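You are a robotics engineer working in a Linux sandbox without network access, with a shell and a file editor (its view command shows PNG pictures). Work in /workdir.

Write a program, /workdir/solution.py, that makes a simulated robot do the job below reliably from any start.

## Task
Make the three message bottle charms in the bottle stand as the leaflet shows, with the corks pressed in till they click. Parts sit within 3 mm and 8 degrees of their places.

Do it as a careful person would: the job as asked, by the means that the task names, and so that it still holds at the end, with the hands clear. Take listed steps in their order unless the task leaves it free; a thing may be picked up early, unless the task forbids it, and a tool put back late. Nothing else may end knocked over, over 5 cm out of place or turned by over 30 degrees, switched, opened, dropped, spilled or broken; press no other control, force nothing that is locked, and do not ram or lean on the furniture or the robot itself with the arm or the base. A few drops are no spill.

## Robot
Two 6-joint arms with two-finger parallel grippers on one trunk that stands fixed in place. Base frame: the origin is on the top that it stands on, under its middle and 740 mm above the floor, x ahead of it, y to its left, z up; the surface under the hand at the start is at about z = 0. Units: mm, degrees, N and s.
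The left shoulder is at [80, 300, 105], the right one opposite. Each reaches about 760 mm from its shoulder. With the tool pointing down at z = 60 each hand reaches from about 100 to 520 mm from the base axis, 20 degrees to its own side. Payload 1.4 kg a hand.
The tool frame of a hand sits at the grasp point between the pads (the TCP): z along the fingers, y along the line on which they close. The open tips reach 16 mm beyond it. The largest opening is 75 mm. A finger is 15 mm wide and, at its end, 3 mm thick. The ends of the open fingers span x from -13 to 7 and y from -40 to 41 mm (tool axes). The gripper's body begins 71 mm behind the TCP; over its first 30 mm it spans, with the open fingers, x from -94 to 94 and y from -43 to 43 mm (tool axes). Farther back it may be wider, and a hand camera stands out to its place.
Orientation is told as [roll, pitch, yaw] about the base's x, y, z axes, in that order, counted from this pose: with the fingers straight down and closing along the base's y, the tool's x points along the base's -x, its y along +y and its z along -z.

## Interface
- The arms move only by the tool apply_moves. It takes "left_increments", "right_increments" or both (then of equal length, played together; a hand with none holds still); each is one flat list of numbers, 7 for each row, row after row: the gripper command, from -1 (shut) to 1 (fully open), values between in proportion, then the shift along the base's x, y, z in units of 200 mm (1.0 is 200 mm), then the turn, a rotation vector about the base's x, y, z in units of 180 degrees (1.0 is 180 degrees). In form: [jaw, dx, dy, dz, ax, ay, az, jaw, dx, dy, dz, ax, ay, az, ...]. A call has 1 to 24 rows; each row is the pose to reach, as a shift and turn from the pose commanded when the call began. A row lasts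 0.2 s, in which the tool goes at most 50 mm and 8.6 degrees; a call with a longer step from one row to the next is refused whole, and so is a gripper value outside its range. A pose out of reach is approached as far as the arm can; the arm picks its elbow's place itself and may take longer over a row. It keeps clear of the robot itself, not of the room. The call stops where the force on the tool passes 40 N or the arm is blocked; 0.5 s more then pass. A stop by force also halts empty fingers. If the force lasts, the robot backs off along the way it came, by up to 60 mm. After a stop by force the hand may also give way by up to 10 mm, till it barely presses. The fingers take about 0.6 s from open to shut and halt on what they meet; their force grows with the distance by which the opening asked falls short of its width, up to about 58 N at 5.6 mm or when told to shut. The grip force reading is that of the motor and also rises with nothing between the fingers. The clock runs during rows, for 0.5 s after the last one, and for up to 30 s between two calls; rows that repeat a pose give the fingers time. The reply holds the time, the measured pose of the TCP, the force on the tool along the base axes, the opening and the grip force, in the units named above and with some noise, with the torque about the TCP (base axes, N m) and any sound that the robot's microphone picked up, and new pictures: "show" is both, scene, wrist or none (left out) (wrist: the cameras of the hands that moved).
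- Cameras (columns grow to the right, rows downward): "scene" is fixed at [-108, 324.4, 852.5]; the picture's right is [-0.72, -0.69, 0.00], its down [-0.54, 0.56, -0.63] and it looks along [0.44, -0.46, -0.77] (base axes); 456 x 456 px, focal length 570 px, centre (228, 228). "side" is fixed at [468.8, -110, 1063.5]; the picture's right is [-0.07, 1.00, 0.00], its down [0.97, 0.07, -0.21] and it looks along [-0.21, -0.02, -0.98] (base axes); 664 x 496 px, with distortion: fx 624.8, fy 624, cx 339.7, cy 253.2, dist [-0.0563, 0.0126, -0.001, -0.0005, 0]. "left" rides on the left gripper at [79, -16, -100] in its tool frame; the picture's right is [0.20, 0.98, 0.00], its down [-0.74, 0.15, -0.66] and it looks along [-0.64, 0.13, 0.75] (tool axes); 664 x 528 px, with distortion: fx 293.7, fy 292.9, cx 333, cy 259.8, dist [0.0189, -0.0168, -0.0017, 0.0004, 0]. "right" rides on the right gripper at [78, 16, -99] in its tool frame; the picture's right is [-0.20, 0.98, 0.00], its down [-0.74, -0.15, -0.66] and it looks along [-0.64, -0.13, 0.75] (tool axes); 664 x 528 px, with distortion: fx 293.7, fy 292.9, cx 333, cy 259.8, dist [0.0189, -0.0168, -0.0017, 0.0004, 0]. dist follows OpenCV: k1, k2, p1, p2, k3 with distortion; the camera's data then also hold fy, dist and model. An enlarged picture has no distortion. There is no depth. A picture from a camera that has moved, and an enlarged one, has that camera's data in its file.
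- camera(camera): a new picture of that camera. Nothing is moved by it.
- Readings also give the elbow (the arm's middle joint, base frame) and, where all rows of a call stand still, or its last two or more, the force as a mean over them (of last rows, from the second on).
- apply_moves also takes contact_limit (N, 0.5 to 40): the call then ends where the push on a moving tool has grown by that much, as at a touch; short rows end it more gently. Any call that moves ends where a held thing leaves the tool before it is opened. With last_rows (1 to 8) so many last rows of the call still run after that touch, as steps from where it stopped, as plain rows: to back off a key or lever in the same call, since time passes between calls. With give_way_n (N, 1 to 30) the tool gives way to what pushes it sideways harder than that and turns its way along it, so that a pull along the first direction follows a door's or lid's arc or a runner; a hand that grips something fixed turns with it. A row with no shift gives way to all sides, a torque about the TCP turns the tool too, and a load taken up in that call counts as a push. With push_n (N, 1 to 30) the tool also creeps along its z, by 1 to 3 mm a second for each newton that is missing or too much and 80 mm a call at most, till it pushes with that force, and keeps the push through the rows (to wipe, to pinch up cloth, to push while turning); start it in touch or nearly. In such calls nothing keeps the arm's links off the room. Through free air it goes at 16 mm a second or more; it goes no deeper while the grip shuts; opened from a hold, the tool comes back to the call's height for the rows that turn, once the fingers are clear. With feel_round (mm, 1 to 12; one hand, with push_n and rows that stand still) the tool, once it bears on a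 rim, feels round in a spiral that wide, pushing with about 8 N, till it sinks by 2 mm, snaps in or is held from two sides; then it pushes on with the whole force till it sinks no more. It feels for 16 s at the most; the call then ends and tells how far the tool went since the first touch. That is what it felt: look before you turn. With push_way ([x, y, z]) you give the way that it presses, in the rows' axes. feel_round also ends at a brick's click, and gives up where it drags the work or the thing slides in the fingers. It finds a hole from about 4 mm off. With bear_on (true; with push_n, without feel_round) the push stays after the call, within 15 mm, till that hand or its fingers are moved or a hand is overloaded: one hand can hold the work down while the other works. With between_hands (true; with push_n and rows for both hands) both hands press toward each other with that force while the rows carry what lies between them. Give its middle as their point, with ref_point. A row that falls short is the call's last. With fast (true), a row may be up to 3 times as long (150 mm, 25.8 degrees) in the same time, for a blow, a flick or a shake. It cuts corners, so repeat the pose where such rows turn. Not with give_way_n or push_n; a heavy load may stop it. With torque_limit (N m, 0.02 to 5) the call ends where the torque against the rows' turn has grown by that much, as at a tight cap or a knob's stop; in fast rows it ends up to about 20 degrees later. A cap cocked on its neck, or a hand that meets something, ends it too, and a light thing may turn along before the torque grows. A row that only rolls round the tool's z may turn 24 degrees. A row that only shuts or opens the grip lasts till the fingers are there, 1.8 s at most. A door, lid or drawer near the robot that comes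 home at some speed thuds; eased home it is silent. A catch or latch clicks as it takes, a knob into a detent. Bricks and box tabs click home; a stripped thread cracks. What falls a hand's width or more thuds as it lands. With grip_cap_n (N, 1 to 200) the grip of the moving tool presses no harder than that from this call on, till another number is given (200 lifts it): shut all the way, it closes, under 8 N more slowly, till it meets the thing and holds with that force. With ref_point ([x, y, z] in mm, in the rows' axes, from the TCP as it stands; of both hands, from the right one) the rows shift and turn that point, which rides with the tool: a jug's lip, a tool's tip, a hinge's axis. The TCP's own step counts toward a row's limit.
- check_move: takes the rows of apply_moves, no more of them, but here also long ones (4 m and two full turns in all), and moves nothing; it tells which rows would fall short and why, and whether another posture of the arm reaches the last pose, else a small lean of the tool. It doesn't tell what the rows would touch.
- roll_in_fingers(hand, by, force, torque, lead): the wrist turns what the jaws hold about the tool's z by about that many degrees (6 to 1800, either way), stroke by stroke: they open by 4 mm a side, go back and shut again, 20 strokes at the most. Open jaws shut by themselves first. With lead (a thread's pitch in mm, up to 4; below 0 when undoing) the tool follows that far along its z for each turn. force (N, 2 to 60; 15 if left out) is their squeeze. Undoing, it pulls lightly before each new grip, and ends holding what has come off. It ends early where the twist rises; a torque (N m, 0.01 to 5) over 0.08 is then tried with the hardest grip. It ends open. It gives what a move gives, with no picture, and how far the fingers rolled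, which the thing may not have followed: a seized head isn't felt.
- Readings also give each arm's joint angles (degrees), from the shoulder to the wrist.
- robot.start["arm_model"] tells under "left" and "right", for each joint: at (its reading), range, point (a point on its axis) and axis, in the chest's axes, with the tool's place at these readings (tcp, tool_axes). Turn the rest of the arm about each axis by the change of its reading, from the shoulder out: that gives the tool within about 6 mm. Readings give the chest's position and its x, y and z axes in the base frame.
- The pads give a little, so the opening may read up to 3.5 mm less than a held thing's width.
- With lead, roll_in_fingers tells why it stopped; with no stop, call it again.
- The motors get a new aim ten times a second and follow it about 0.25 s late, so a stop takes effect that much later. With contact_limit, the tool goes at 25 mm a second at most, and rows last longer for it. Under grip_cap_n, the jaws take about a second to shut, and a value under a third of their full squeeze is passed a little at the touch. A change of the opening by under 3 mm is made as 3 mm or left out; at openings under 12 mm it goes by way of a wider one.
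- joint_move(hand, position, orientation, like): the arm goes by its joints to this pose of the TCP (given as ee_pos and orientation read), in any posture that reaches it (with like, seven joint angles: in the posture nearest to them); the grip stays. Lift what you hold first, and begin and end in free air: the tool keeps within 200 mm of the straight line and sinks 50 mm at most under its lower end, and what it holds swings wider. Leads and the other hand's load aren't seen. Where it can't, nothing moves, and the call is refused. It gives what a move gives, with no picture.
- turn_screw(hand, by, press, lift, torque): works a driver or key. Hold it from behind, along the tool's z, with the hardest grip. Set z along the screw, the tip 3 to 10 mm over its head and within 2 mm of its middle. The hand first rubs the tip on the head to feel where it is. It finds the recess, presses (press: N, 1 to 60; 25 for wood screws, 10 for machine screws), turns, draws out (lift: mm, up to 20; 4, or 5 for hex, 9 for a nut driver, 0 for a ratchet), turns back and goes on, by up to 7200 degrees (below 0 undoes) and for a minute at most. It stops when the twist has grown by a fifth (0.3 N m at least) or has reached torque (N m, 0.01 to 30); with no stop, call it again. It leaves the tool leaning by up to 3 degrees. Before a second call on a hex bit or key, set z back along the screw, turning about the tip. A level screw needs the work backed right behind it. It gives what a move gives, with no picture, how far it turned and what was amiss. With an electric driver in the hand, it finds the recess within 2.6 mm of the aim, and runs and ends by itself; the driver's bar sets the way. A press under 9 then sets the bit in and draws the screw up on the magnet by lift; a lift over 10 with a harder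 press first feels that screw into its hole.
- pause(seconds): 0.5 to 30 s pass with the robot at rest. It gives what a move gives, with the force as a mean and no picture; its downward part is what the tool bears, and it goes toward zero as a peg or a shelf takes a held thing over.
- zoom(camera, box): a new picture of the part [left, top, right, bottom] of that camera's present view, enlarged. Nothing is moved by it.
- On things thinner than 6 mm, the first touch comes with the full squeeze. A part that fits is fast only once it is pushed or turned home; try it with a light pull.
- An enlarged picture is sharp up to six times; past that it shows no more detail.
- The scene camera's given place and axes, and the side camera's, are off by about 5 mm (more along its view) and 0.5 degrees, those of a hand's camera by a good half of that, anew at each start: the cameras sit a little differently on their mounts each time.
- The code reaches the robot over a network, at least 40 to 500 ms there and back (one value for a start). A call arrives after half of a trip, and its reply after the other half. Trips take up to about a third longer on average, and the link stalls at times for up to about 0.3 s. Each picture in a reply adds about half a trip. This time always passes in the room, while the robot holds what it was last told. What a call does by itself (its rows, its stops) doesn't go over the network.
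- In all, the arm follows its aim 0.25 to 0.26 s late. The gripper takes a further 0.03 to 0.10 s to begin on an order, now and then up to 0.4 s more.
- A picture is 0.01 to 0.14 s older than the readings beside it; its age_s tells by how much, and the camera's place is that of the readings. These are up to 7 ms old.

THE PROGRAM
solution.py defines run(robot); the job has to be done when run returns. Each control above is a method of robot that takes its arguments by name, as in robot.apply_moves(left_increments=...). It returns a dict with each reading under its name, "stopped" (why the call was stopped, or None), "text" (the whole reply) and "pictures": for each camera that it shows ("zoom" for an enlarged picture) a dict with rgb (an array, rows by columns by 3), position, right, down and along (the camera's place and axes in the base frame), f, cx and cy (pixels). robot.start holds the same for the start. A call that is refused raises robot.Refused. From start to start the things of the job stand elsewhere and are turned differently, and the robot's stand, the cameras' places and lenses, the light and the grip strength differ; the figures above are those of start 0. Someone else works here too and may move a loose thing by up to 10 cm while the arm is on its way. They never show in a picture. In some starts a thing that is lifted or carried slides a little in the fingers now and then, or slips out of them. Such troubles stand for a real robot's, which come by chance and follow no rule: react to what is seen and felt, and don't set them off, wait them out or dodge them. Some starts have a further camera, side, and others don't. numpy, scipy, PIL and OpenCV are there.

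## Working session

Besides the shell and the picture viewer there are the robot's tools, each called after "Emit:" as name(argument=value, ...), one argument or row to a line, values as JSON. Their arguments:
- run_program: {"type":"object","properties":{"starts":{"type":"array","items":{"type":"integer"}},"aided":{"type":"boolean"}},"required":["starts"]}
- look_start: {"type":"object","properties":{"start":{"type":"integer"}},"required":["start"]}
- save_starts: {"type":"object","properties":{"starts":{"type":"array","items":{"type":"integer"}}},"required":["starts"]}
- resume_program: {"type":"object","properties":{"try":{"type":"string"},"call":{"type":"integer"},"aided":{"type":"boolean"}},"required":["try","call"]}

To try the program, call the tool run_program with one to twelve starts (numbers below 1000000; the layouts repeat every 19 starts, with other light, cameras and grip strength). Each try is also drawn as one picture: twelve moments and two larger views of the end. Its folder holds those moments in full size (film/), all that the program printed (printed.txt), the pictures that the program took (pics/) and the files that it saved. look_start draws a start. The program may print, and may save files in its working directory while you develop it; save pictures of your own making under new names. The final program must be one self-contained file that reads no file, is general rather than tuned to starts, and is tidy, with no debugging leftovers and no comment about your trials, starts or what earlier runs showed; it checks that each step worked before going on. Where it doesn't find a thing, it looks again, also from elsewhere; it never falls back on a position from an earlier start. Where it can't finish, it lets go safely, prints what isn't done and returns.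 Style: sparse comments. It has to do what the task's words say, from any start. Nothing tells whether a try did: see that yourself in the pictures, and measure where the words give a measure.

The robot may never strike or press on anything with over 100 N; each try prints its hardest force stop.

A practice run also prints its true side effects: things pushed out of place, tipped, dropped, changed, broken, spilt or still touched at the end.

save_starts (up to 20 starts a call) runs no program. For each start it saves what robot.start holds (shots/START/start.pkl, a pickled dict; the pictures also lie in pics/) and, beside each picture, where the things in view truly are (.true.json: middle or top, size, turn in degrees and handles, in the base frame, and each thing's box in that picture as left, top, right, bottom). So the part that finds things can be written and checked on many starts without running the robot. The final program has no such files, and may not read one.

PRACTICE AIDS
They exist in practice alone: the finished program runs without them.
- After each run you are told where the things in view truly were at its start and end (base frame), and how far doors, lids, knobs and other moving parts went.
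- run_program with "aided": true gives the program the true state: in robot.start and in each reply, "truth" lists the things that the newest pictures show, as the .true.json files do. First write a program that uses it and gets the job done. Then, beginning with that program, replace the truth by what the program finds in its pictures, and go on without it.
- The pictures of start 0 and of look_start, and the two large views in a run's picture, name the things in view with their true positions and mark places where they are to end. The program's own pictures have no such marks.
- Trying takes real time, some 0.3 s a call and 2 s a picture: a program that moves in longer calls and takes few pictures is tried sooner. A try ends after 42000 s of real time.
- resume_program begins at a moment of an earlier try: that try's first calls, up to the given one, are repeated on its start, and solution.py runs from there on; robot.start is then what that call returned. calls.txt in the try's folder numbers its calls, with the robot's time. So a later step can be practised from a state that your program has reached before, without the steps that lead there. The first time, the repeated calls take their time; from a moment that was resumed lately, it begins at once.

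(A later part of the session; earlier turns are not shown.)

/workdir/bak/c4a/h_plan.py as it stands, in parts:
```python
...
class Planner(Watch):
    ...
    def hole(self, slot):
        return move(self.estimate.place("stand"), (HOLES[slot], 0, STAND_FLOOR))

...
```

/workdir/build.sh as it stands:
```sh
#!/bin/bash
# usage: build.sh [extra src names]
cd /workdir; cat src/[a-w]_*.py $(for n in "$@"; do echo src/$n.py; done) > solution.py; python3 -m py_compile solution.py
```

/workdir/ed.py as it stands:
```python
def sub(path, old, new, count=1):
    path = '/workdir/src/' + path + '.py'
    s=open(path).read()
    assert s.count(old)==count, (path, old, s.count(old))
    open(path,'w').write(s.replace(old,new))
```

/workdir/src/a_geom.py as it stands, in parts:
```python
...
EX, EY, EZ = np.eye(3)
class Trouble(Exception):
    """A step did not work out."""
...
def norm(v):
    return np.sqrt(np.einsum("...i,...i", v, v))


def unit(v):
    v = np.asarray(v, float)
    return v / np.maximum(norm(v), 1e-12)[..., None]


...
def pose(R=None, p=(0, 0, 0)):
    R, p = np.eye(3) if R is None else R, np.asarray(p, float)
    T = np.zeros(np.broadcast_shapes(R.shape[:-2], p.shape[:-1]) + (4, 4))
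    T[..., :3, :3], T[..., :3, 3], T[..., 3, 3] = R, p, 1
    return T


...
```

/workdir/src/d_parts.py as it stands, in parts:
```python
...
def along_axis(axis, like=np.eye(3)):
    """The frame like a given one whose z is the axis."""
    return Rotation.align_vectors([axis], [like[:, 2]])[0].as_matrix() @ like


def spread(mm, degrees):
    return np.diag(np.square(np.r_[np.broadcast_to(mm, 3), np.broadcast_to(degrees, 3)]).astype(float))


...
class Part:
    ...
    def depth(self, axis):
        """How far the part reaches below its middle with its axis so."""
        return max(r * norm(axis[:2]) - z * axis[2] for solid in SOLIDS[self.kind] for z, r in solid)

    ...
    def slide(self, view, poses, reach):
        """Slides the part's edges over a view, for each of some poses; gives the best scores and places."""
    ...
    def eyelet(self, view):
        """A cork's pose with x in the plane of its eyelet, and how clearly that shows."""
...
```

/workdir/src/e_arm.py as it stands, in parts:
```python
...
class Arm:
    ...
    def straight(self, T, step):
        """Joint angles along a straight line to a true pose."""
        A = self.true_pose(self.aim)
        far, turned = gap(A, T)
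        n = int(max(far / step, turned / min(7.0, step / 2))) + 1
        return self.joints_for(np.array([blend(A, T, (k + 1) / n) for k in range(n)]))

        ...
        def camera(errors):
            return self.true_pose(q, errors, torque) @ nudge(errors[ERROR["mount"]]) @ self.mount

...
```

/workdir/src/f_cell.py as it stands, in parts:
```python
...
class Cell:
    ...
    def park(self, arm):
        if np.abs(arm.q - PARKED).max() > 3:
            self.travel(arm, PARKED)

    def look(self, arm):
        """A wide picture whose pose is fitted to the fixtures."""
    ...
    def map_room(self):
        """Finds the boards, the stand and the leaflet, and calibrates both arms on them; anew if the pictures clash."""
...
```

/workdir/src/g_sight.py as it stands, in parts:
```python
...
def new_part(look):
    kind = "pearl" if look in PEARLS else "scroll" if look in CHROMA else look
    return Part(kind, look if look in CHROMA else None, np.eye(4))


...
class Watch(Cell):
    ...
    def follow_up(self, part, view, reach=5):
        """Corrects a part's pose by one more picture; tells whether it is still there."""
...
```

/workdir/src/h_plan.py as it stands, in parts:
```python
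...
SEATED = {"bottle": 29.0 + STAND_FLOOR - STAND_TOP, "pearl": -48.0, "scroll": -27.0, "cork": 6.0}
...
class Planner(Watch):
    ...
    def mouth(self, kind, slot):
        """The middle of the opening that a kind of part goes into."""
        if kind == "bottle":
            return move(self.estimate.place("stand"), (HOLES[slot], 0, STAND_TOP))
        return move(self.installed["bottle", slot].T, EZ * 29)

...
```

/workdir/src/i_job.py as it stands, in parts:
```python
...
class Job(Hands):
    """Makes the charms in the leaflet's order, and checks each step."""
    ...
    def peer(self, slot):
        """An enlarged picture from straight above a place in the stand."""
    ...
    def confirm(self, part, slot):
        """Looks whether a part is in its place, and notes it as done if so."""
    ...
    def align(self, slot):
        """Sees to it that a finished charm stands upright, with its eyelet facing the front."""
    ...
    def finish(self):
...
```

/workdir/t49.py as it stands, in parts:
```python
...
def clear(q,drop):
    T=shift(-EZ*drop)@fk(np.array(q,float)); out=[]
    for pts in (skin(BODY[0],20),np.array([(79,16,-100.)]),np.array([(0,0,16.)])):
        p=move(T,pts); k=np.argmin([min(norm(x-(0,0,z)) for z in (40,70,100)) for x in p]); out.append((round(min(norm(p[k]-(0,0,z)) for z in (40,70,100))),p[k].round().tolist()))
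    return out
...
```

```bash
cd /workdir && cat src/f_cell.py src/h_plan.py
```

```text
# ---------------------------------------------------------------- finding ways

RINGS = grid([-75, -25, 25, 75], [-50], [FELT_Z + 7])
# The table's far, left and right edges from the stand; walls or furniture may rise there.
TABLE = (425, 684, -640)
TOURS = {"right": [(320, -480), (300, -250), (360, -20), (340, -400), (300, -200), (330, -600)],
         "left": [(340, 40), (380, 120), (320, -40), (360, 20)]}
SEARCH = ((50, 0, 270), (80, 70, 270), (80, -70, 270), (120, 0, 300), (0, 0, 260), (70, 0, 320), (150, 0, 270))


def outside(d):
    """Distance from a box, given the distances from its pairs of faces."""
    return norm(np.maximum(d, 0)) + np.minimum(d.max(-1), 0)


def box_distance(own, y, a, b, top):
    return outside(np.stack([np.abs(own[..., 0]) - a, np.abs(own[..., 1] - y) - b, own[..., 2] - top], axis=-1))


class Cell:
    """Both arms and what stands round them."""

    def __init__(self, robot):
        self.robot, self.estimate = robot, Estimate()
        self.arms = {hand: Arm(robot, hand, self.estimate) for hand in ("right", "left")}
        self.leaflet, self.parts, self.cloth, self.astray = None, [], Cloth(), set()
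        self.shunned = None  # a place round which the stand and its charms may be anywhere
        self.random = np.random.default_rng(0)

    def other(self, arm):
        return self.arms["left" if arm.hand == "right" else "right"]

    def ground(self, pts):
        """Height of the table, board or rack under some points."""
        z = np.zeros(np.shape(pts)[:-1])
        for name, place in self.estimate.places().items():
            x, y, _ = np.moveaxis(move(inv(place), pts), -1, 0)
            for middle, a, b, top in fixture_boxes(name) + [(0, *FELT, FELT_Z)] * (name != "stand"):
                z = np.maximum(z, top * ((np.abs(x) < a) & (np.abs(y - middle) < b)))
        return z

    def behind_leaflet(self, pts):
        x, y, z = np.moveaxis(move(inv(self.leaflet), pts), -1, 0)
        return -outside(np.stack([np.abs(x) - 214, 0.45 * z - 0.89 * y - 1, z - 270], axis=-1))

    def distance(self, pts, skip=(), cloth=12.0):
        """Distance from points to the nearest thing on the table; the fabric may be entered by some mm."""
        shape, pts = pts.shape[:-1], pts.reshape(-1, 3)
        d = np.minimum(pts[:, 2], np.hypot(pts[:, 0] - 8 + 0.22 * np.maximum(pts[:, 2] - 100, 0), pts[:, 1]) - 58)
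        if self.leaflet is None:
            limits = [d, pts[:, 2] - 80, 0.9 * (400 - pts[:, 0]) + 0.45 * pts[:, 2], 380 - pts[:, 1], 840 + pts[:, 1]]
            return np.min(limits, axis=0).reshape(shape)
        x, y = (pts[:, :2] - self.estimate["stand"][:2]).T
        d = np.min([d, -self.behind_leaflet(pts), TABLE[0] - x, TABLE[1] - y, y - TABLE[2]], axis=0)
        if self.shunned is not None:
            d = np.minimum(d, box_distance(move(inv(self.shunned), pts), 0, 170, 120, 98))
        low = pts[:, 2] < 115
        near, e = pts[low], d[low]
        e = np.minimum(e, self.cloth.distance(near) + cloth)
        for name, place in self.estimate.places().items():
            own = move(inv(place), near)
            close = (own[:, 2] < 65) & (np.abs(own[:, :2]).max(1) < 175)
            gaps = [box_distance(own[close], *box) for box in fixture_boxes(name)]
            if name == "scroll board":
                gaps += [norm(own[close] - ring) - 10 for ring in RINGS]
            e[close] = np.minimum(e[close], np.min(gaps, axis=0))
        for part in self.parts:
            if part not in skip:
                close = np.flatnonzero(np.abs(near[:, 1] - part.place[1]) < part.reach + 45)
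                close = close[np.abs(near[close] - part.place).max(1) < part.reach + 45]
                if len(close):
                    e[close] = np.minimum(e[close], part.distance(near[close]))
        d[low] = e
        return d.reshape(shape)

    def room_for(self, arm, q, opening, skip=(), fine=True):
        """Free room round the arm at each set of joint angles; far below zero where they are out of range."""
        q = np.asarray(q).reshape(-1, 6)
        room = np.full(len(q), -99.0)
        balls = self.other(arm).parked(ARM_BALLS + UPPER_BALLS + [(5, (440, 0, 410), 115)])
        for chunk in np.array_split(np.flatnonzero(slack(q) > 0), len(q) // 300 + 1):
            if len(chunk):
                frames = arm.frames(q[chunk])
                pts, radii = arm.shape(frames, opening, fine)
                d = (self.distance(pts, skip) - radii).min(1)
                pts, radii = arm.shape(frames, opening, False)
                for centre, radius in balls:
                    d = np.minimum(d, (norm(pts - centre) - radii).min(1) - radius - 5)
                hand = move(frames[5] @ TOOL, np.vstack([arm.camera_points[:27], skin(BODY[0], 45), [(0, 0, 16)]]))
                for k, centre, radius in ARM_BALLS + UPPER_BALLS:
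                    if k < 3:
                        d = np.minimum(d, norm(hand - move(frames[k], [centre])).min(1) - radius - (6 if k else 30))
                room[chunk] = d
        return room

    def way(self, arm, goal):
        """Sets of joint angles to go through, clear of everything."""
        start, skip = np.clip(arm.aim, LOW + 0.1, HIGH - 0.1), [arm.held]

        def room(q):
            free = self.room_for(arm, q, arm.opening, skip)
            if arm.held is not None:
                carried = move(arm.true_pose(q) @ arm.grasp, arm.held.points())
                free = np.minimum(free, self.distance(carried, skip).min(1))
            return free

        ends = room(np.array([start, goal]))

        def tightest(stops):
            """The least room on a way, leaving out what its ends make unavoidable."""
            q = np.vstack([np.linspace(a, b, int(np.abs(a - b).max() / 2.0) + 2)
                           for a, b in zip([start] + stops, stops)])
            tips = arm.true_pose(q)[:, :3, 3]
            lowest = np.minimum(*[min(tips[k, 2], 95) - 8 + 0.6 * norm(tips - tips[k]) for k in (0, -1)])
            too_low = (np.minimum(lowest, 100) - tips[:, 2]).max()
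            gone = [np.maximum(np.abs(q - q[k]).max(1) * 2, norm(tips - tips[k])) for k in (0, -1)]
            need = np.minimum(*[min(end, 15) - 0.5 + 0.12 * far for end, far in zip(ends, gone)])
            free = room(q)
            return free[free < need].min(initial=99.0 if too_low < 0 else 7 - too_low / 15)

        def raised(q, by):
            T = arm.true_pose(q)
            for inward in (0, 0.5, 1.0):
                back = unit((arm.base[:3, 3] - T[:3, 3]) * (1, 1, 0)) * by * inward
                up = np.clip(arm.joints_for(shift(EZ * by + back) @ T), LOW + 1, HIGH - 1)
                if np.isfinite(up).all():
                    return up
            return q

        tries = [[goal]] + [[raised(start, a), raised(goal, b), goal]
                            for a, b in ((30, 30), (70, 70), (0, 110), (110, 0), (120, 120))]
        best = (-99.0, None)
        for k in range(90):
            if k < len(tries):
                stops = tries[k]
            else:
                middle = np.clip((start + goal) / 2 + self.random.normal((0, -15, -10, 0, 0, 0), 14), LOW + 1, HIGH - 1)
                a, b = self.random.uniform(5, 90, 2)
                stops = [raised(start, a), middle, raised(goal, b), goal]
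            best = max(best, (tightest(stops), stops), key=lambda way: way[0])
            if best[0] > max(22 - 0.6 * max(k - 10, 0), 4):
                return best[1]
        return None

    def travel(self, arm, goal):
        stops = self.way(arm, goal) if slack(goal) > 0 else None
        if stops is None:
            raise Trouble(f"no free way for the {arm.hand} arm")
        arm.swing(stops)

    def park(self, arm):
        if np.abs(arm.q - PARKED).max() > 3:
            self.travel(arm, PARKED)

    def look(self, arm):
        """A wide picture whose pose is fitted to the fixtures."""
        view, camera = arm.picture()
        if arm.held is not None:
            view.hide(move(arm.tool @ arm.grasp, arm.held.points()), 3.0)
        view.matched, lost = self.estimate.update(view, arm.hand, camera)
        for name in RACKS:
            if name in lost or (name not in self.estimate.known and (name != "stand" or view.matched)):
                if self.estimate.find(view, arm.hand, camera, name):
                    view.matched.append(name)
        self.astray = self.astray.union(lost).difference(view.matched)
        arm.balance(view)
        return view

    def clear_view(self, eye, target):
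        """How far the line of sight to a point passes from everything but the part that is there."""
        line = target + unit(eye - target) * np.arange(16, norm(eye - target), 5.0)[:, None]
        return self.distance(line, [part for part in self.parts if part.distance(target) < 3], cloth=6.0).min()

    def viewpoints(self, arm, target, distance, slant=0.0, unlike=(), across=None):
        """Joint angles from which the hand's camera has a point in plain view, best first."""
        rays = np.array([-turn(EZ, b) @ turn(EY, a) @ EZ for a in range(0, 61, 10)
                         for b in range(0, 360, 30 if a else 360)])
        rolls = turn(EZ, np.arange(0, 360, 15.0))
        sight = unit(arm.lens[:3, :3] @ (0, -0.42, 1))
        frames, costs = [], []
        for ray in rays:
            R = along_axis(ray) @ rolls @ along_axis(sight).T
            frames.append(pose(R, target - ray * distance - R @ arm.lens[:3, 3]))
            cost = abs(angle(ray, -EZ) - slant) + (0 if across is None else max(40 - angle(ray, across), 0))
            if self.leaflet is not None:
                cost += 4 * np.clip(9 - self.clear_view(target - ray * distance, target), 0, 15)
            costs.append(cost)
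        q = arm.joints_for(np.concatenate(frames))
        cost = np.repeat(costs, len(rolls)) + 0.08 * np.abs(q - arm.q).max(1)
        for seen in unlike:
            cost += 0.5 * np.maximum(70 - np.abs(q - seen).max(1), 0)
        q, cost = q[slack(q) > 2], cost[slack(q) > 2]
        q = q[np.argsort(cost)[:300]]
        return q[self.room_for(arm, q, arm.opening, fine=False) > 25]

    def look_at(self, arm, target, distance, **options):
        self.park(self.other(arm))
        for q in self.viewpoints(arm, target, distance, **options)[:4]:
            stops = self.way(arm, q)
            if stops is not None:
                arm.swing(stops)
                return self.look(arm)
        return None

    def seek_stand(self, arm):
        """Looks round from higher up for a stand that did not show in its place."""
        self.shunned, used = self.estimate.place("stand"), []
        try:
            for x, y, distance in SEARCH:
                self.look_at(arm, self.shunned[:3, 3] + (x, y, 0), distance, slant=10, unlike=used)
                used.append(arm.q)
                if "stand" not in self.astray:
                    return
        finally:
            self.shunned = None
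        raise Trouble("the stand was not found again")

    def tour(self, skipped):
        """Looks over the table with both hands, from some target on; gives the pictures and what failed to match."""
        views, doubted = [], set()
        for hand, targets in TOURS.items():
            arm, used = self.arms[hand], []
            for k, target in enumerate(np.roll(targets * 2, -skipped, axis=0)):
                if k >= len(targets) and len(self.estimate.known) == len(RACKS):
                    break
                distance = 370 if k < 3 else 300
                view = self.look_at(arm, np.array([*target, 0.0]), distance, slant=10 * (k % 3), unlike=used)
                used.append(arm.q)
                doubted |= self.astray
                if view is not None and view.matched:
                    views.append(view)
        return views, doubted

    def map_room(self):
        """Finds the boards, the stand and the leaflet, and calibrates both arms on them; anew if the pictures clash."""
        for skipped in (0, 2, 3):
            self.estimate.reset()
            self.astray = set()
            views, doubted = self.tour(skipped)
            if len(self.estimate.known) == len(RACKS) and doubted <= {"stand"} and not self.astray:
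                break
        missing = set(RACKS) - self.estimate.known
        if missing:
            raise Trouble("not found: " + ", ".join(missing))
        self.leaflet = find_leaflet(views, self.estimate.places())
        for view in views:
            self.cloth.carve(view)


# ---------------------------------------------------------------- choosing grasps

# With their costs: where along its axis a part is held, and where on the pads.
ALONG = {"bottle": {19: 0, 8: 5, -3: 9, -12: 14, -20: 22}, "cork": {0: 0}, "scroll": {10: 0, 0: 14}, "pearl": {0: 0}}
PADS = {(0, 8): 0, (0, 10): 1, (0, 12): 3, (2, 12): 5, (-2, 12): 5, (0, 13.5): 8, (3, 13): 10, (-3, 13): 10}
LEANS = (0, 10, 20, 30, 36, 40, 44, 48, 52, 56, 64, 76, 90, 104, 118, 132)
SPINS = turn(EZ, np.arange(0, 360, 7.5))
HOVER = 42.0
FABRIC_GAP = 22.0  # fingers that shut nearer to the fabric may catch it
# How high a part's middle ends above the mouth that it goes into.
SEATED = {"bottle": 29.0 + STAND_FLOOR - STAND_TOP, "pearl": -48.0, "scroll": -27.0, "cork": 6.0}

Hold = collections.namedtuple("Hold", "cost tool opening fabric")
Target = collections.namedtuple("Target", "poses costs touched final")
Plan = collections.namedtuple("Plan", "cost arm pick target")


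def above(tool, by):
    """Tool poses moved as nearly upward as the gap between the fingers allows."""
    across = tool[..., :3, 1]
    return shift(by * unit(EZ - across * across[..., 2:])) @ tool


def ease(q):
    """Degrees left to a joint limit or to the stretched arm."""
    return np.minimum(slack(q), np.nan_to_num(0.6 * (q[..., 2] + 70), nan=-99.0))


@functools.lru_cache(None)
def grasps(kind):
    """Ways to hold a part: (cost, angle between its axis and the fingers, its pose in the tool's frame)."""
    return [(dear + shallow, abs(lean), inv(pose(tool_frame(0, lean), EZ * along - tool_frame(0, lean) @ (x, 0, z))))
            for lean in sorted({*LEANS, *np.negative(LEANS)}, key=abs) for along, dear in ALONG[kind].items()
            for (x, z), shallow in PADS.items() if x == 0 or lean != 0]


def end_grasps():
    """Ways to pinch a lying part by its ends."""
    return [(20 + shallow, 90, pose(turn(EX, way), (x, 0, z - 2))) for way in (-90, 90)
            for (x, z), shallow in PADS.items()]


def as_held(part, grasp):
    """A grasp as the pads square it up; a pearl has no axis of its own, so the tool's is taken."""
    axis = unit(grasp[:3, 2] * ((0, 1, 0) if abs(grasp[1, 2]) > 0.7 else (1, 0, 1)))
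    return pose(DOWN if part.kind == "pearl" else along_axis(axis, grasp[:3, :3]), grasp[:3, 3] * (1, 0, 1))


class Planner(Watch):
    """Chooses how a part is taken and where it is put next."""

    def __init__(self, robot):
        super().__init__(robot)
        self.tried = []

    def holds(self, arm, tools, costs, openings, skip, below=np.inf):
        """Those of some tool poses that the arm reaches with room to spare, as (index, hold), cheapest first."""
        costs = costs + 0.4 * np.degrees(np.abs(np.arcsin(tools[:, 2, 1].clip(-1, 1))))
        index = np.flatnonzero((tools[:, 2, 2] < -0.3) & (np.abs(tools[:, 2, 1]) < 0.52) & (costs < below))
        tools = tools[index]
        q, hover = arm.joints_for(tools), arm.joints_for(above(tools, HOVER + 8))
        spare = np.minimum(ease(q), ease(hover) + 2)
        costs = costs[index] + 0.5 * np.maximum(15 - spare, 0) + 0.02 * np.abs(q[:, 3:] - (60, 0, 0)).sum(1)
        for tool in self.tried:
            costs = costs + 20 * ((norm(tools[:, :3, 3] - tool[:3, 3]) < 20)
                                  & ((tools[:, :3, :3] * tool[:3, :3]).sum((1, 2)) > 2.85))
        if arm.held is not None:
            costs = costs + np.fmin(1.5 * np.abs(q - arm.joints_for(above(arm.tool, -HOVER))).max(1), 12)
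        waiting = np.flatnonzero((spare > 3) & (costs < below))
        waiting, ready, size = waiting[np.argsort(costs[waiting])], [], 16
        while len(waiting) or ready:
            if ready and (not len(waiting) or ready[0][0] <= costs[waiting[0]]):
                total, k, *rest = heapq.heappop(ready)
                yield index[k], Hold(total, tools[k], *rest)
                continue
            chunk, waiting, size = waiting[:size], waiting[size:], min(2 * size, 256)
            chunk = chunk[self.room_for(arm, hover[chunk], openings[0], skip, fine=False) > 9]
            for extra, opening in enumerate(openings):
                rough = chunk[self.room_for(arm, q[chunk], opening, skip, fine=False) > 0.8]
                if len(rough):
                    room = self.room_for(arm, q[rough], opening, skip)
                    between = grid([-18, 7], np.array([-0.5, 0, 0.5]) * opening, [16])
                    swept = move(tools[rough], np.vstack([hand_points(round(opening), False), between]))
                    fabric = self.cloth.distance(swept.reshape(-1, 3)).reshape(len(rough), -1).min(1)
                    totals = (costs[rough] + 4 * extra ** 2 + 2 * np.clip(5 - room, 0, 5) ** 1.7
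                              + 4 * np.maximum(FABRIC_GAP - fabric, 0))
                    for n in np.flatnonzero((room > 0.8) & (totals < below)):
                        heapq.heappush(ready, (totals[n], rough[n], opening, fabric[n]))
                    chunk = np.setdiff1d(chunk, rough[room > 3.5])

    def putting(self, arm, part, grasp, target, below=np.inf):
        """The best hold in which a part reaches a target, or None."""
        openings, skip = np.minimum(part.width(grasp) + np.array([16, 8]), FULL_OPENING), [part, *target.touched]
        holds = self.holds(arm, target.poses @ inv(grasp), target.costs, openings, skip, below)
        return next((hold for _, hold in holds), None)

    def mouth(self, kind, slot):
        """The middle of the opening that a kind of part goes into."""
        if kind == "bottle":
            return move(self.estimate.place("stand"), (HOLES[slot], 0, STAND_TOP))
        return move(self.installed["bottle", slot].T, EZ * 29)

    def in_stand(self, part, grasp, slot, measured=False):
        """The target at which a held part is let go in the stand, if this grasp allows one."""
        tips = move(inv(grasp), hand_points(round(2 * part.radius), False)[:, :3])
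        tips = tips[norm(tips[:, :2]) < 26, 2].min()
        z = {"bottle": SEATED["bottle"], "pearl": 1.2 - tips, "scroll": max(2.0 - tips, -1.0),
             "cork": SEATED["cork"]}[part.kind]
        fits = {"bottle": tips > -13, "pearl": True, "scroll": z < 8,
                "cork": tips > (-5.6 if measured else -3.1) and angle(grasp[:3, 2], -EZ) < 9}[part.kind]
        askew = np.abs(wrap(heading(SPINS[:, :, 0]), 180)) * (measured and part.kind == "cork")
        poses = pose(self.estimate.place("stand")[:3, :3] @ SPINS, self.mouth(part.kind, slot) + EZ * z)
        touched = [other for other in self.parts if other.home == slot]
        return Target(poses, 40 * (askew > 1) + 0.3 * askew, touched, True) if fits else None

    def free_spots(self, part, size):
        """Level places in the right arm's easy reach with so much free room, and their costs."""
        right = self.arms["right"].base[:3, 3]
        pts = [grid(np.arange(160, 480, 24), np.arange(-640, 120, 24), [0])]
        if size < 15:
            pts += [move(self.estimate.place("bottle board"), grid([-28, 28], [-50, 60], [0]))]
        pts = np.vstack(pts)
        pts = pts[np.abs(norm(pts - right) - 305) < 125]
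        pts[:, 2] = self.ground(pts)
        ring = bearing(np.arange(0, 360, 30.0))
        level = np.all([self.ground(pts + r * d) == pts[:, 2] for d in ring for r in (size / 2, size)], axis=0)
        around = np.array([pts + (size + 8) * d + EZ * 8 for d in ring] + [pts + EZ * 8])
        pts = pts[level & (self.distance(around, [part], cloth=-10.0).min(0) > 7.5)]
        crowd = np.min([norm((pts - other.place)[:, :2]) - other.reach for other in self.parts if other is not part]
                       + [np.full(len(pts), 99)], axis=0)
        stand = box_distance(move(inv(self.estimate.place("stand")), pts), 0, 84, 30, 99)
        pits = np.min([norm((pts - mouth)[:, :2]) - radius for mouth, radius, _ in self.holes()], axis=0)
        keep = (crowd > 24) & (stand > 35) & (pits > size + 2)
        costs = (0.2 * np.maximum(50 - crowd, 0) + 0.01 * norm(pts - part.place)
                 + 0.01 * norm(pts - self.mouth("bottle", 1)) + 0.08 * np.maximum(norm(pts - right) - 380, 0))
        return pts[keep], costs[keep]

    def put_aside(self, part, axis=EZ, drops=(0,)):
        """The target of all free spots for a part with its axis so, from which it may have to drop by some mm."""
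        pts, costs = self.free_spots(part, 11 if axis is EZ else part.reach + 8)
        spins = SPINS[::2] @ along_axis(axis, np.eye(3) if axis is EZ else part.T[:3, :3])
        poses = [pose(spins, (pts + EZ * (part.depth(axis) + drop))[:, None]).reshape(-1, 4, 4) for drop in drops]
        costs = [np.repeat(costs + 3 * drop, len(spins)) for drop in drops]
        return Target(np.vstack(poses), np.concatenate(costs), [], False)

    def picks(self, arm, part, choice, costs, below=np.inf):
        """The number and the best hold of each grasp that has a cost and can be taken, cheapest first."""
        numbers, known = np.flatnonzero(np.isfinite(costs)), set()
        if len(numbers) and norm(part.place - arm.base[:3, 3]) < 720:
            tools = part.T @ pose(SPINS) @ inv(np.array([choice[k][2] for k in numbers]))[:, None]
            shut, costs = part.width(choice[0][2]), np.repeat(costs[numbers], len(SPINS))
            for k, hold in self.holds(arm, tools.reshape(-1, 4, 4), costs, shut + np.array([14, 8, 5]), [part], below):
                if k // len(SPINS) not in known and self.room_for(arm, arm.joints_for(hold.tool), shut, [part])[0] > 0:
                    known.add(k // len(SPINS))
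                    yield numbers[k // len(SPINS)], hold

    def direct(self, part, slot, stage, staged, below=np.inf):
        """The cheapest plan that ends in the stand, or upright at the stage, whose holds are kept in staged."""
        standing, best, ends = part.kind == "pearl" or part.axis[2] > 0.98, None, []
        for cost, lean, grasp in grasps(part.kind):
            end_on = part.kind == "bottle" and angle(grasp[:3, 2], self.arms["right"].mount[:3, 3] - grasp[:3, 3]) < 15
            cost, ways = cost + 0.15 * lean * standing + 8 * end_on, []
            if lean <= (40 if standing and part.kind != "pearl" else 56):
                home = self.in_stand(part, as_held(part, grasp), slot)
                ways = [(cost + 0.5 * max(lean - 15, 0), home)] * (home is not None) + [(cost + 30, stage)]
            ends.append(ways)
        for arm in self.arms.values():
            left = arm.hand == "left"
            prices = [[(cost + (43 if target.final else 3) * left, target) for cost, target in ways] for ways in ends]
            least = np.array([min([cost for cost, _ in ways], default=np.inf) for ways in prices])
            for k, pick in self.picks(arm, part, grasps(part.kind), least, below):
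                if pick.cost >= below:
                    break
                grasp = as_held(part, grasps(part.kind)[k][2])
                for cost, target in prices[k]:
                    cost += pick.cost - least[k]
                    if cost >= below:
                        continue
                    if target.final:
                        put = self.putting(arm, part, grasp, target, below - cost)
                    elif (arm.hand, k) in staged:
                        put = staged[arm.hand, k]
                    else:
                        put = staged[arm.hand, k] = self.putting(arm, part, grasp, target, 45)
                    if put is not None and cost + put.cost < below:
                        below = cost + put.cost
                        best = Plan(below, arm, pick, None if target.final else target)
        return best

    def plan(self, part, slot):
        """The next move for a part: on its way to the stand, unless it first has to be cleared of the fabric."""
        best = self.route(part, slot)
        if abs(part.axis[2]) < 0.5 and (best is None or best.pick.fabric < FABRIC_GAP - 4):
            return self.clearing(part, -np.inf if best is None else best.pick.fabric + 4) or best
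        return best

    def route(self, part, slot):
        """Straight into the stand if that is easy, else upright to a free spot, else laid down to point better."""
        stage, staged = self.put_aside(part), {}
        best = self.direct(part, slot, stage, staged)
        if part.kind == "pearl" or part.axis[2] > 0.98 or (best is not None and best.cost < 75):
            return best
        spare = None
        for choice in (grasps(part.kind), end_grasps()):
            below = np.inf if best is None else best.cost - 15
            for there, relay in self.relays(part, choice, below):
                here, part.T = part.T, there
                after = self.direct(part, slot, stage, staged, min(below - relay.cost, 75))
                part.T, spare = here, spare or relay
                if after is not None:
                    return relay._replace(cost=relay.cost + after.cost)
        return best or spare

    def easy_picks(self, part, choice, below):
        """The cheapest ways to take a lying part with either arm, as (hold, arm, grasp)."""
        costs = np.array([cost + 0.1 * abs(90 - lean) for cost, lean, _ in choice])
        picks = [(pick, arm, choice[k][2]) for arm in self.arms.values()
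                 for k, pick in itertools.islice(self.picks(arm, part, choice, costs, below), 12)]
        return sorted(picks, key=lambda row: row[0].cost)

    def relays(self, part, choice, below):
        """Poses in which a lying part can be laid down again, each with the plan for that."""
        picks = self.easy_picks(part, choice, min(below, 130))
        for there in self.lying_places(part) if picks else ():
            target = Target(there @ pose(SPINS), np.zeros(len(SPINS)), [], False)
            for pick, arm, grasp in picks:
                put = self.putting(arm, part, grasp, target, min(below - pick.cost, 30))
                if put is not None:
                    yield there, Plan(pick.cost + put.cost, arm, pick, target)
                    break

    def clearing(self, part, fabric):
        """A plan that only moves a part to a better place close by, with the fingers this far from the fabric."""
        for pick, arm, _ in self.easy_picks(part, grasps(part.kind), np.inf):
            if pick.fabric > fabric:
                grasp = inv(pick.tool) @ part.T
                target = self.close_by(part, grasp, 120)
                if self.putting(arm, part, grasp, target) is not None:
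                    return Plan(pick.cost, arm, pick, target)
        return None

    def close_by(self, part, grasp, most, turned=180):
        """The target of free places within some distance and turn, best off the fabric and toward the right arm."""
        along, right = move(inv(grasp), EZ * 12)[2], self.arms["right"].base[:3, 3]
        pivot, steps = move(part.T, EZ * along), grid(*[np.arange(-most, most + 1, 12.0)] * 2, [0])
        pts = pivot + steps[norm(steps) <= most]
        pts[:, 2] = self.ground(pts) + part.radius
        poses = pose(SPINS[::2] @ along_axis(EX, part.T[:3, :3]), pts[:, None]).reshape(-1, 4, 4) @ shift(-along * EZ)
        spine = move(poses, np.outer(np.linspace(-1, 1, 5), EZ * (part.reach - part.radius)))
        room = self.distance(spine + 12 * EZ, [part], cloth=99.0).min(1) - part.radius
        level = np.all([np.isclose(self.ground(spine + (part.radius + 4) * d), spine[..., 2] - part.radius)
                        for d in bearing(np.arange(0, 360, 45.0))], axis=(0, 2))
        fabric = np.maximum(50 - self.cloth.distance(spine.reshape(-1, 3)), 0).reshape(-1, 5)
        away = poses[:, :3, 3] - right
        costs = (fabric.mean(1) + fabric[:, 0 if along > 0 else -1] + 2 * np.maximum(11 - room, 0)
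                 + 0.1 * np.maximum(norm(away) - 380, 0)
                 + 0.15 * np.abs(wrap(heading(poses[:, :3, 2]) - heading(away), 180)))
        keep = level & (room > 5) & (angle(poses[:, :3, 2], part.axis) <= turned)
        return Target(poses[keep], costs[keep], [], False)

    def lying_places(self, part):
        """Poses in which a part may be laid down to be stood up from there."""
        pts, costs = self.free_spots(part, part.reach + 8)
        chosen = []
        for point in pts[np.argsort(costs + 0.05 * np.abs(pts[:, 1] + 60) - 0.5 * pts[:, 2])]:
            if len(chosen) < 5 and all(norm(point - other) > 45 for other in chosen):
                chosen.append(point)
        for yaw in (0, 45, -45, 90, -90, 135, -135, 180):
            for point in chosen:
                axis = bearing(heading(self.arms["right"].base[:3, 3] - point) + yaw)
                yield pose(along_axis(axis), point + EZ * part.depth(axis))
```

```bash
cd /workdir && cat > e2.py <<'EOF'
from ed import sub
sub('i_job', '''    def press_on_top(self, arm, cork, slot):
        """Presses a cork that stands loose in its bottle with the fingertips, one on each side of the eyelet."""
        wide = self.look(arm)
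        cork.T = pose(along_axis(EZ, cork.T[:3, :3]), self.mouth("cork", slot) + EZ * (SEATED["cork"] + 1))
''', '''    def suppose(self, part, slot, height):
        """Takes a part to stand upright at some height over the mouth that it goes into."""
        part.T = pose(along_axis(EZ, part.T[:3, :3]), self.mouth(part.kind, slot) + EZ * height)
        part.P = spread(1.0, 1.5)

    def press_on_top(self, arm, cork, slot):
        """Presses a cork that stands loose in its bottle with the fingertips, one on each side of the eyelet."""
        wide = self.look(arm)
        self.suppose(cork, slot, SEATED["cork"] + 1)
''')
sub('i_job', '''        """Looks whether a part is in its place, and notes it as done if so."""
        def suppose(height):
            part.T = pose(along_axis(EZ, part.T[:3, :3]), self.mouth(part.kind, slot) + EZ * height)
            part.P = spread(1.0, 1.5)

        suppose(SEATED[part.kind])
        view, inner = self.peer(slot), part.kind in ("pearl", "scroll")
        suppose(SEATED[part.kind])
''', '''        """Looks whether a bottle, pearl or scroll is in its place, and notes it as done if so."""
        self.suppose(part, slot, SEATED[part.kind])
        view, inner = self.peer(slot), part.kind != "bottle"
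        self.suppose(part, slot, SEATED[part.kind])
''')
sub('i_job', '''            suppose(part.depth(EZ))
''', '''            self.suppose(part, slot, part.depth(EZ))
''')
sub('i_job', '''        if kind == "cork" and not arm.snapped:
            self.press_on_top(arm, part, slot)
            if not arm.snapped:
                raise Trouble("the cork did not click")
        self.confirm(part, slot)
        del self.tried[failures:]

''', '''        if kind == "cork":
            self.seal(arm, part, slot)
        else:
            self.confirm(part, slot)
        del self.tried[failures:]

    def seal(self, arm, cork, slot):
        """Sees to it that a cork has clicked, and sets its charm straight."""
        if not arm.snapped:
            self.press_on_top(arm, cork, slot)
        if not arm.snapped:
            raise Trouble("the cork did not click")
        self.suppose(cork, slot, SEATED["cork"])
        cork.home, self.installed["cork", slot] = slot, cork
        self.align(slot)

''')
sub('i_job', '''                axis = unit(cork.slide(view, [cork.T], 12)[1][0] - foot)
''', '''                # The charm may lean in its hole.
                axis = unit(cork.slide(view, [cork.T], 17)[1][0] - foot)
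''')
sub('i_job', '''            before = kind
        for slot''', '''            before = kind
        self.aligned.clear()
        for slot''')
EOF
python3 e2.py && cat src/x_res.py src/x_inj.py src/x_rim.py src/x_exp.py src/x_only.py src/x_restore.py; sed -n '/def align/,/def attempt/p' src/i_job.py
```

```text
def run(robot):
    pics = {h: robot.camera(camera=h)['pictures'][h] for h in ('left','right')}
    spy = Spy(robot); spy.start = dict(robot.start, pictures=pics)
    job = Job(spy); a = job.arms['left']
    print(a.q, a.aim)
    a.jaw = -1
    try:
        a.rise(above(a.tool, 20)); print('rose', a.q)
        a.picture()
        job.park(a)
        print(a.q, a.opening)
    except Exception: print(traceback.format_exc())

_run = run
def run(robot):
    rng = np.random.default_rng(int(abs(robot.start['right_ee_pos'][1]) * 10))
    todo = {('bottle', int(rng.integers(3))), (('pearl', 'scroll')[rng.integers(2)], int(rng.integers(3))), ('cork', int(rng.integers(3)))}
    def bump(cell):
        before = cell.estimate.place('stand'); d = np.r_[bearing(rng.uniform(-50, 50) + 180 * rng.integers(2))[:2] * rng.uniform(30, 70), rng.uniform(-8, 8)]
        cell.estimate.x[cell.estimate.index['stand']] += d; say('BUMP', d.round())
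        for p in cell.parts:
            if p.home is not None: p.T = cell.estimate.place('stand') @ inv(before) @ p.T
    _insert = Hands.insert
    def insert(self, arm, slot):
        if (arm.held.kind, slot) in todo: todo.remove((arm.held.kind, slot)); bump(self)
        _insert(self, arm, slot)
    Hands.insert = insert
    _align = Job.align
    def align(self, slot):
        if slot == 1 and not DEV.get('bumped'): DEV['bumped'] = 1; bump(self)
        _align(self, slot)
    Job.align = align
    try: _run(Spy(robot))
    finally: say('END'); finish()

_run = run
def run(robot):
    rng = np.random.default_rng(int(abs(robot.start['right_ee_pos'][1]) * 10))
    todo = {('pearl', int(rng.integers(3))), ('scroll', int(rng.integers(3)))}
    _insert, _in_stand = Hands.insert, Planner.in_stand
    def in_stand(self, part, grasp, slot, measured=False):
        t = _in_stand(self, part, grasp, slot, measured)
        if t is None or not measured or DEV.get('off') is None: return t
        poses = t.poses.copy(); poses[:, :3, 3] = self.mouth(part.kind, slot) + DEV['off'] + EZ * (part.depth(EZ) + 0.1)
        return t._replace(poses=poses)
    def insert(self, arm, slot):
        if (arm.held.kind, slot) in todo:
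            todo.remove((arm.held.kind, slot)); DEV['off'] = bearing(rng.uniform(0, 360)) * (9.25 if arm.held.kind == 'pearl' else 8.5); say('RIM', arm.held, slot, DEV['off']); print('RIM', arm.held, slot)
        try: _insert(self, arm, slot)
        finally: DEV['off'] = None
    Hands.insert, Planner.in_stand = insert, in_stand
    try: _run(Spy(robot))
    finally: say('END'); finish()

_run = run
def run(robot):
    try: _run(Spy(robot))
    finally: say('END'); finish()

ORDER = {"bottle": [None] * 3}

def restore(folder, name, robot=None):
    import pickle, glob, os
    S = pickle.load(open(f'{folder}/{name}.pkl', 'rb'))
    V = pickle.load(open(f'{folder}/views.pkl', 'rb'))
    files = [f for f in sorted(glob.glob(f'{folder}/pics/*.png')) if not os.path.basename(f).startswith('000')]
    def view(k):
        if k is None or not files: return None
        d = V[k]; v = View(dict(d['pic'], rgb=cv2.imread(files[d['k']])[..., ::-1])); v.T = d['T']; v.gains = np.float32(d['gains']); v.k = k
        for s in fingers(d['opening']) + BODY: v.hide(move(v.T @ inv(d['lens']), s), 1)
        return v
    class R: start = pickle.load(open('/workdir/shots/1/start.pkl', 'rb'))
    cell = Job(R); cell.robot = robot
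    cell.estimate.x, cell.estimate.P, cell.estimate.known = S['x'], S['P'], set(RACKS)
    cell.leaflet = S['leaflet']; cell.cloth.pro, cell.cloth.con = S['pro'].astype(float), S['con'].astype(float)
    for d in S['parts']:
        p = Part(d['kind'], d['colour'], d['T']); p.__dict__.update(d); p.view = view(d['view']); cell.parts.append(p)
        if p.home is not None: cell.installed[p.kind, p.home] = p
    for h, a in cell.arms.items():
        a.__dict__.update(S['arms'][h]); a.robot = robot
        a.reply = dict(R.start, **{h + '_gripper_width': (a.jaw + 1) * 37.5})
        if S.get('held', {}).get(h) is not None: a.held = cell.parts[S['held'][h]]
    cell.tried = S.get('tried', []); cell.n = S['n']; cell.aligned = S.get('aligned', set()); cell.last_seen = S.get('last_seen', {})
    return cell
    def align(self, slot):
        """Sees to it that a finished charm stands upright, with its eyelet facing the front."""
        cork = self.installed["cork", slot]
        for _ in range(4):
            view = self.peer(slot)
            foot = move(self.estimate.place("stand"), (HOLES[slot], 0, STAND_FLOOR))
            if not self.follow_up(cork, view):
                # The charm may lean in its hole.
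                axis = unit(cork.slide(view, [cork.T], 17)[1][0] - foot)
                cork.T = pose(along_axis(axis, cork.T[:3, :3]), foot + axis * norm(cork.place - foot))
                if not self.follow_up(cork, view):
                    raise Trouble("a cork does not show in the stand")
            cork.T = cork.eyelet(view)[0]
            askew = wrap(heading(cork.T[:3, 0]) - self.estimate["stand"][2], 180)
            lean = np.degrees(np.cross(EZ, unit(cork.place - foot)))
            if abs(askew) < 4 and norm(lean) < 2:
                return self.aligned.add(slot)
            self.twist(cork, -askew, shift(foot) @ pose(rot(-lean)) @ shift(-foot))

    def twist(self, cork, degrees, righting):
        """Takes a charm by its cork, turns it about its axis and rights it."""
        arm, tools = self.arms["right"], cork.T @ pose(SPINS) @ inv(pose(DOWN, EZ * 13))
        for share in (1.0, 0.5, 0.25):
            spin = pose(turn(EZ, degrees * share))
            free = self.room_for(arm, arm.joints_for(righting @ cork.T @ spin @ inv(cork.T) @ tools), 34, [cork]) > 2
            for _, hold in self.holds(arm, tools[free], np.zeros(free.sum()), [34, 28], [cork]):
                self.grip(arm, cork, hold)
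                arm.line(righting @ arm.tool @ arm.grasp @ spin @ inv(arm.grasp), 8.0)
                return self.let_go(arm, hold.opening)
        raise Trouble("no way to turn the charm")

    def attempt(self, step, *arguments):
```

```bash
cd /workdir && cat > e3.py <<'EOF'
from ed import sub
sub('i_job', '''            if not self.follow_up(cork, view):
                # The charm may lean in its hole.
                axis = unit(cork.slide(view, [cork.T], 17)[1][0] - foot)
                cork.T = pose(along_axis(axis, cork.T[:3, :3]), foot + axis * norm(cork.place - foot))
                if not self.follow_up(cork, view):
                    raise Trouble("a cork does not show in the stand")
''', '''            # A press can leave the charm wedged at a lean in its hole.
            axis = unit(cork.slide(view, [cork.T], 17)[1][0] - foot)
            cork.T = pose(along_axis(axis, cork.T[:3, :3]), foot + axis * (58 + SEATED["cork"]))
            if not self.follow_up(cork, view):
                raise Trouble("a cork does not show in the stand")
''')
EOF
python3 e3.py && cat > src/x_lean.py <<'EOF'

def run(robot):
    pics = {h: robot.camera(camera=h)['pictures'][h] for h in ('left', 'right')}
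    spy = Spy(robot); spy.start = dict(robot.start, pictures=pics)
    job = Job(spy)
    try:
        job.map_room()
        for slot in range(3):
            b = new_part('bottle'); job.parts.append(b); job.suppose(b, slot, SEATED['bottle']); b.home = slot; job.installed['bottle', slot] = b
        cork = new_part('cork'); job.parts.append(cork)
        arm = job.arms['right']; arm.snapped = True
        job.seal(arm, cork, 1)
        print('aligned', job.aligned)
        job.park(arm)
    except Exception: print(traceback.format_exc())
    finally: say('END'); finish()
EOF
./build.sh x_dev x_lean
```

```text
(no output)
```

Emit:
resume_program(
  try="068_start728",
  call=563,
  aided=true,
)

```text
start 728: the program ran to its end; ended at 1107 s after 127 calls; force stops 0; side effects: none; picture: runs/069_start728/film.png
truly, at the start (base frame, mm): charm bottle middle [387.0, 68.0, 37.0], turned 126.0 degrees; pink glass pearl middle [372.0, -318.0, 7.0], turned 53.0 degrees; blue paper scroll middle [264.0, -578.0, 23.0], turned -159.0 degrees; charm bottle middle [231.0, -76.0, 37.0], turned 50.0 degrees; yellow glass pearl middle [363.0, -383.0, 15.0], turned -80.0 degrees; green paper scroll middle [346.0, -479.0, 23.0], turned -160.0 degrees; charm bottle middle [265.0, -27.0, 37.0], turned -180.0 degrees; teal glass pearl middle [224.0, -361.0, 15.0], turned -153.0 degrees; red paper scroll middle [242.0, -501.0, 23.0], turned -178.0 degrees; cork stopper middle [302.0, 146.0, 18.0], turned -93.0 degrees; cork stopper middle [350.0, 202.0, 10.0], turned 87.0 degrees; cork stopper middle [257.0, 140.0, 18.0], turned -161.0 degrees; bottle charm leaflet middle [528.0, -257.0, 133.0], turned -91.0 degrees; floral fabric middle [287.0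, 330.0, 24.0], its own corners [[220.0, 420.0, 5.0], [161.0, 324.0, 0.0], [300.0, 241.0, 26.0], [410.0, 243.0, 1.0]], 23% lying open; purple paper scroll middle [317.0, -492.0, 23.0], turned -91.0 degrees; bottle stand middle [217.0, -197.0, 11.0], turned -90.0 degrees
truly, at the end (base frame, mm): charm bottle middle [217.0, -253.0, 41.0], turned 49.0 degrees; pink glass pearl middle [217.0, -141.0, 22.0], turned 174.0 degrees; blue paper scroll middle [218.0, -142.0, 43.0], turned -54.0 degrees; charm bottle middle [217.0, -141.0, 41.0], turned 43.0 degrees; yellow glass pearl middle [217.0, -196.0, 22.0], turned -20.0 degrees; green paper scroll middle [218.0, -197.0, 43.0], turned -98.0 degrees; charm bottle middle [217.0, -197.0, 41.0], turned 144.0 degrees; teal glass pearl middle [218.0, -253.0, 22.0], turned -146.0 degrees; red paper scroll middle [216.0, -254.0, 43.0], turned -135.0 degrees; cork stopper middle [217.0, -197.0, 76.0], turned -90.0 degrees; cork stopper middle [350.0, 202.0, 10.0], turned 87.0 degrees; cork stopper middle [217.0, -253.0, 76.0], turned -93.0 degrees; floral fabric middle [287.0, 330.0, 24.0], its own corners [[220.0, 420.0, 5.0], [161.0, 324.0, 0.0], [300.0, 241.0, 26.0], [410.0, 243.0, 1.0]], 23% lying open; bottle stand middle [217.0, -197.0, 11.0], turned -90.0 degrees; black glass pearl middle [208.0, -439.0, 18.0], turned -91.0 degrees; bottle charm leaflet middle [528.0, -257.0, 133.0], turned -91.0 degrees
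aligned {1}
```

```bash
cd /workdir && tail -12 runs/069_start728/log.txt; sed -n 484,520p runs/068_start728/calls.txt | tr '\n' ';'; echo; python3 - <<'EOF'
import glob
calls = [l.split() for l in open('runs/068_start728/calls.txt')]
pc = [c for c in calls if c[3] in ('camera', 'zoom')]
pics = sorted([f.split('/')[-1] for f in glob.glob('runs/068_start728/pics/*.png') if not f.split('/')[-1].startswith('000')], key=lambda s: int(s.split('_')[0]))
print(len(pc), len(pics))
for c, p in zip(pc, pics):
    if 520 <= int(p.split('_')[0]) <= 620: print(c, p)
EOF
```

```text
[104 764s] look v44 right [ 66.  25. -22.  85.  23. -47.] ['bo'] inno [0.9  0.16]
[107 771s] look v45 right [-57.   3.   9.  81. -29.  32.] ['sc'] inno [1.61 0.23]
[109 775s] look v46 right [  6. -11.  13.  85.  -8. 115.] ['sc', 'st'] inno [0.7 0.2]
[112 781s] look v47 left [-16.   4.  -7.  81.  25. -93.] ['bo'] inno [4.46 2.19]
[115 787s] look v48 left [-71.  -3.   0.  81. -25. 109.] ['bo', 'st'] inno [5.29 0.81]
[117 789s] look v49 left [-53.  -2.  -5.  84. -20.  35.] ['bo'] inno [0.55 0.47]
[119 791s] look v50 left [-71.  24. -23.  84. -18. 108.] ['bo', 'sc', 'st'] inno [2.36 0.32]
[123 799s] look v51 right [ -3.  -3.  21.  84. -15.  44.] ['sc', 'st'] inno [0.87 0.22]
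[124 799s] PEER 1 v52 slant 1 ['bottle', 'cork']
[124 799s] follow f0 cork [ 213.3 -199.1   76.3] [-0.  0.  1.]  err [0.2 0.5 0.3] tilt 0/0
[124 799s]   eyelet -89.8 0.88
[125 801s] END
484 651.1 s apply_moves;485 653.3 s apply_moves;486 655.5 s apply_moves;487 657.1 s apply_moves;488 658.3 s apply_moves;489 660.1 s apply_moves;490 660.1 s camera;491 660.4 s zoom;492 661.6 s apply_moves;493 662.6 s apply_moves;494 663.6 s apply_moves;495 664.6 s apply_moves;496 665.5 s apply_moves;497 667.7 s apply_moves;498 669.9 s apply_moves;499 672.1 s apply_moves;500 674.3 s apply_moves;501 676.0 s apply_moves;502 678.0 s apply_moves;503 680.1 s apply_moves;504 680.2 s camera;505 680.4 s zoom;506 682.6 s apply_moves;507 682.6 s camera;508 682.9 s zoom;509 686.6 s apply_moves;510 692.0 s apply_moves;511 692.8 s apply_moves;512 692.9 s camera;513 693.1 s zoom;514 694.6 s apply_moves;515 695.7 s apply_moves;516 696.7 s apply_moves;517 697.7 s apply_moves;518 699.5 s apply_moves;519 701.3 s apply_moves;520 706.8 s apply_moves;
514 514
['473', '638.6', 's', 'camera'] 520_right.png
['474', '638.8', 's', 'zoom'] 521_zoom.png
['477', '641.5', 's', 'camera'] 524_right.png
['478', '641.7', 's', 'zoom'] 525_zoom.png
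['490', '660.1', 's', 'camera'] 538_right.png
['491', '660.4', 's', 'zoom'] 539_zoom.png
['504', '680.2', 's', 'camera'] 552_right.png
['505', '680.4', 's', 'zoom'] 553_zoom.png
['507', '682.6', 's', 'camera'] 556_right.png
['508', '682.9', 's', 'zoom'] 557_zoom.png
['512', '692.9', 's', 'camera'] 561_right.png
['513', '693.1', 's', 'zoom'] 562_zoom.png
['521', '706.8', 's', 'camera'] 570_right.png
['522', '707.1', 's', 'zoom'] 571_zoom.png
['529', '715.1', 's', 'camera'] 578_right.png
['530', '715.4', 's', 'zoom'] 579_zoom.png
['533', '721.2', 's', 'camera'] 583_right.png
['534', '721.4', 's', 'zoom'] 584_zoom.png
['542', '732.3', 's', 'camera'] 592_right.png
['543', '732.5', 's', 'zoom'] 593_zoom.png
['545', '736.0', 's', 'camera'] 595_right.png
['546', '736.2', 's', 'zoom'] 596_zoom.png
['549', '739.0', 's', 'camera'] 599_right.png
['550', '739.2', 's', 'zoom'] 600_zoom.png
['565', '763.6', 's', 'camera'] 616_right.png
['566', '763.8', 's', 'zoom'] 617_zoom.png
['569', '771.3', 's', 'camera'] 620_left.png
```

Emit:
resume_program(
  try="068_start728",
  call=502,
  aided=true,
)

```text
start 728: the program ran to its end; ended at 767 s after 46 calls; force stops 0; side effects: none; picture: runs/070_start728/film.png
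truly, at the start (base frame, mm): charm bottle middle [387.0, 68.0, 37.0], turned 126.0 degrees; pink glass pearl middle [372.0, -318.0, 7.0], turned 53.0 degrees; blue paper scroll middle [264.0, -578.0, 23.0], turned -159.0 degrees; charm bottle middle [231.0, -76.0, 37.0], turned 50.0 degrees; yellow glass pearl middle [363.0, -383.0, 15.0], turned -80.0 degrees; green paper scroll middle [346.0, -479.0, 23.0], turned -160.0 degrees; charm bottle middle [265.0, -27.0, 37.0], turned -180.0 degrees; teal glass pearl middle [224.0, -361.0, 15.0], turned -153.0 degrees; red paper scroll middle [242.0, -501.0, 23.0], turned -178.0 degrees; cork stopper middle [302.0, 146.0, 18.0], turned -93.0 degrees; cork stopper middle [350.0, 202.0, 10.0], turned 87.0 degrees; cork stopper middle [257.0, 140.0, 18.0], turned -161.0 degrees; bottle charm leaflet middle [528.0, -257.0, 133.0], turned -91.0 degrees; floral fabric middle [287.0, 330.0, 24.0], its own corners [[220.0, 420.0, 5.0], [161.0, 324.0, 0.0], [300.0, 241.0, 26.0], [410.0, 243.0, 1.0]], 23% lying open; purple paper scroll middle [317.0, -492.0, 23.0], turned -91.0 degrees; bottle stand middle [217.0, -197.0, 11.0], turned -90.0 degrees
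truly, at the end (base frame, mm): charm bottle middle [217.0, -253.0, 41.0], turned 49.0 degrees; pink glass pearl middle [217.0, -141.0, 22.0], turned 174.0 degrees; blue paper scroll middle [218.0, -142.0, 43.0], turned -54.0 degrees; charm bottle middle [217.0, -141.0, 41.0], turned 43.0 degrees; yellow glass pearl middle [216.0, -196.0, 22.0], turned -20.0 degrees; green paper scroll middle [218.0, -196.0, 43.0], turned -94.0 degrees; charm bottle middle [217.0, -196.0, 41.0], turned 145.0 degrees; teal glass pearl middle [219.0, -252.0, 22.0], turned -146.0 degrees; red paper scroll middle [216.0, -253.0, 43.0], turned -134.0 degrees; cork stopper middle [217.0, -196.0, 76.0], turned -89.0 degrees; cork stopper middle [350.0, 202.0, 10.0], turned 87.0 degrees; cork stopper middle [211.0, 2.0, 28.0], turned -8.0 degrees; floral fabric middle [287.0, 330.0, 24.0], its own corners [[220.0, 420.0, 5.0], [161.0, 324.0, 0.0], [300.0, 241.0, 26.0], [410.0, 243.0, 1.0]], 23% lying open; bottle stand middle [217.0, -197.0, 11.0], turned -90.0 degrees; black glass pearl middle [208.0, -439.0, 18.0], turned -91.0 degrees; bottle charm leaflet middle [528.0, -257.0, 133.0], turned -91.0 degrees
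aligned {1}
```

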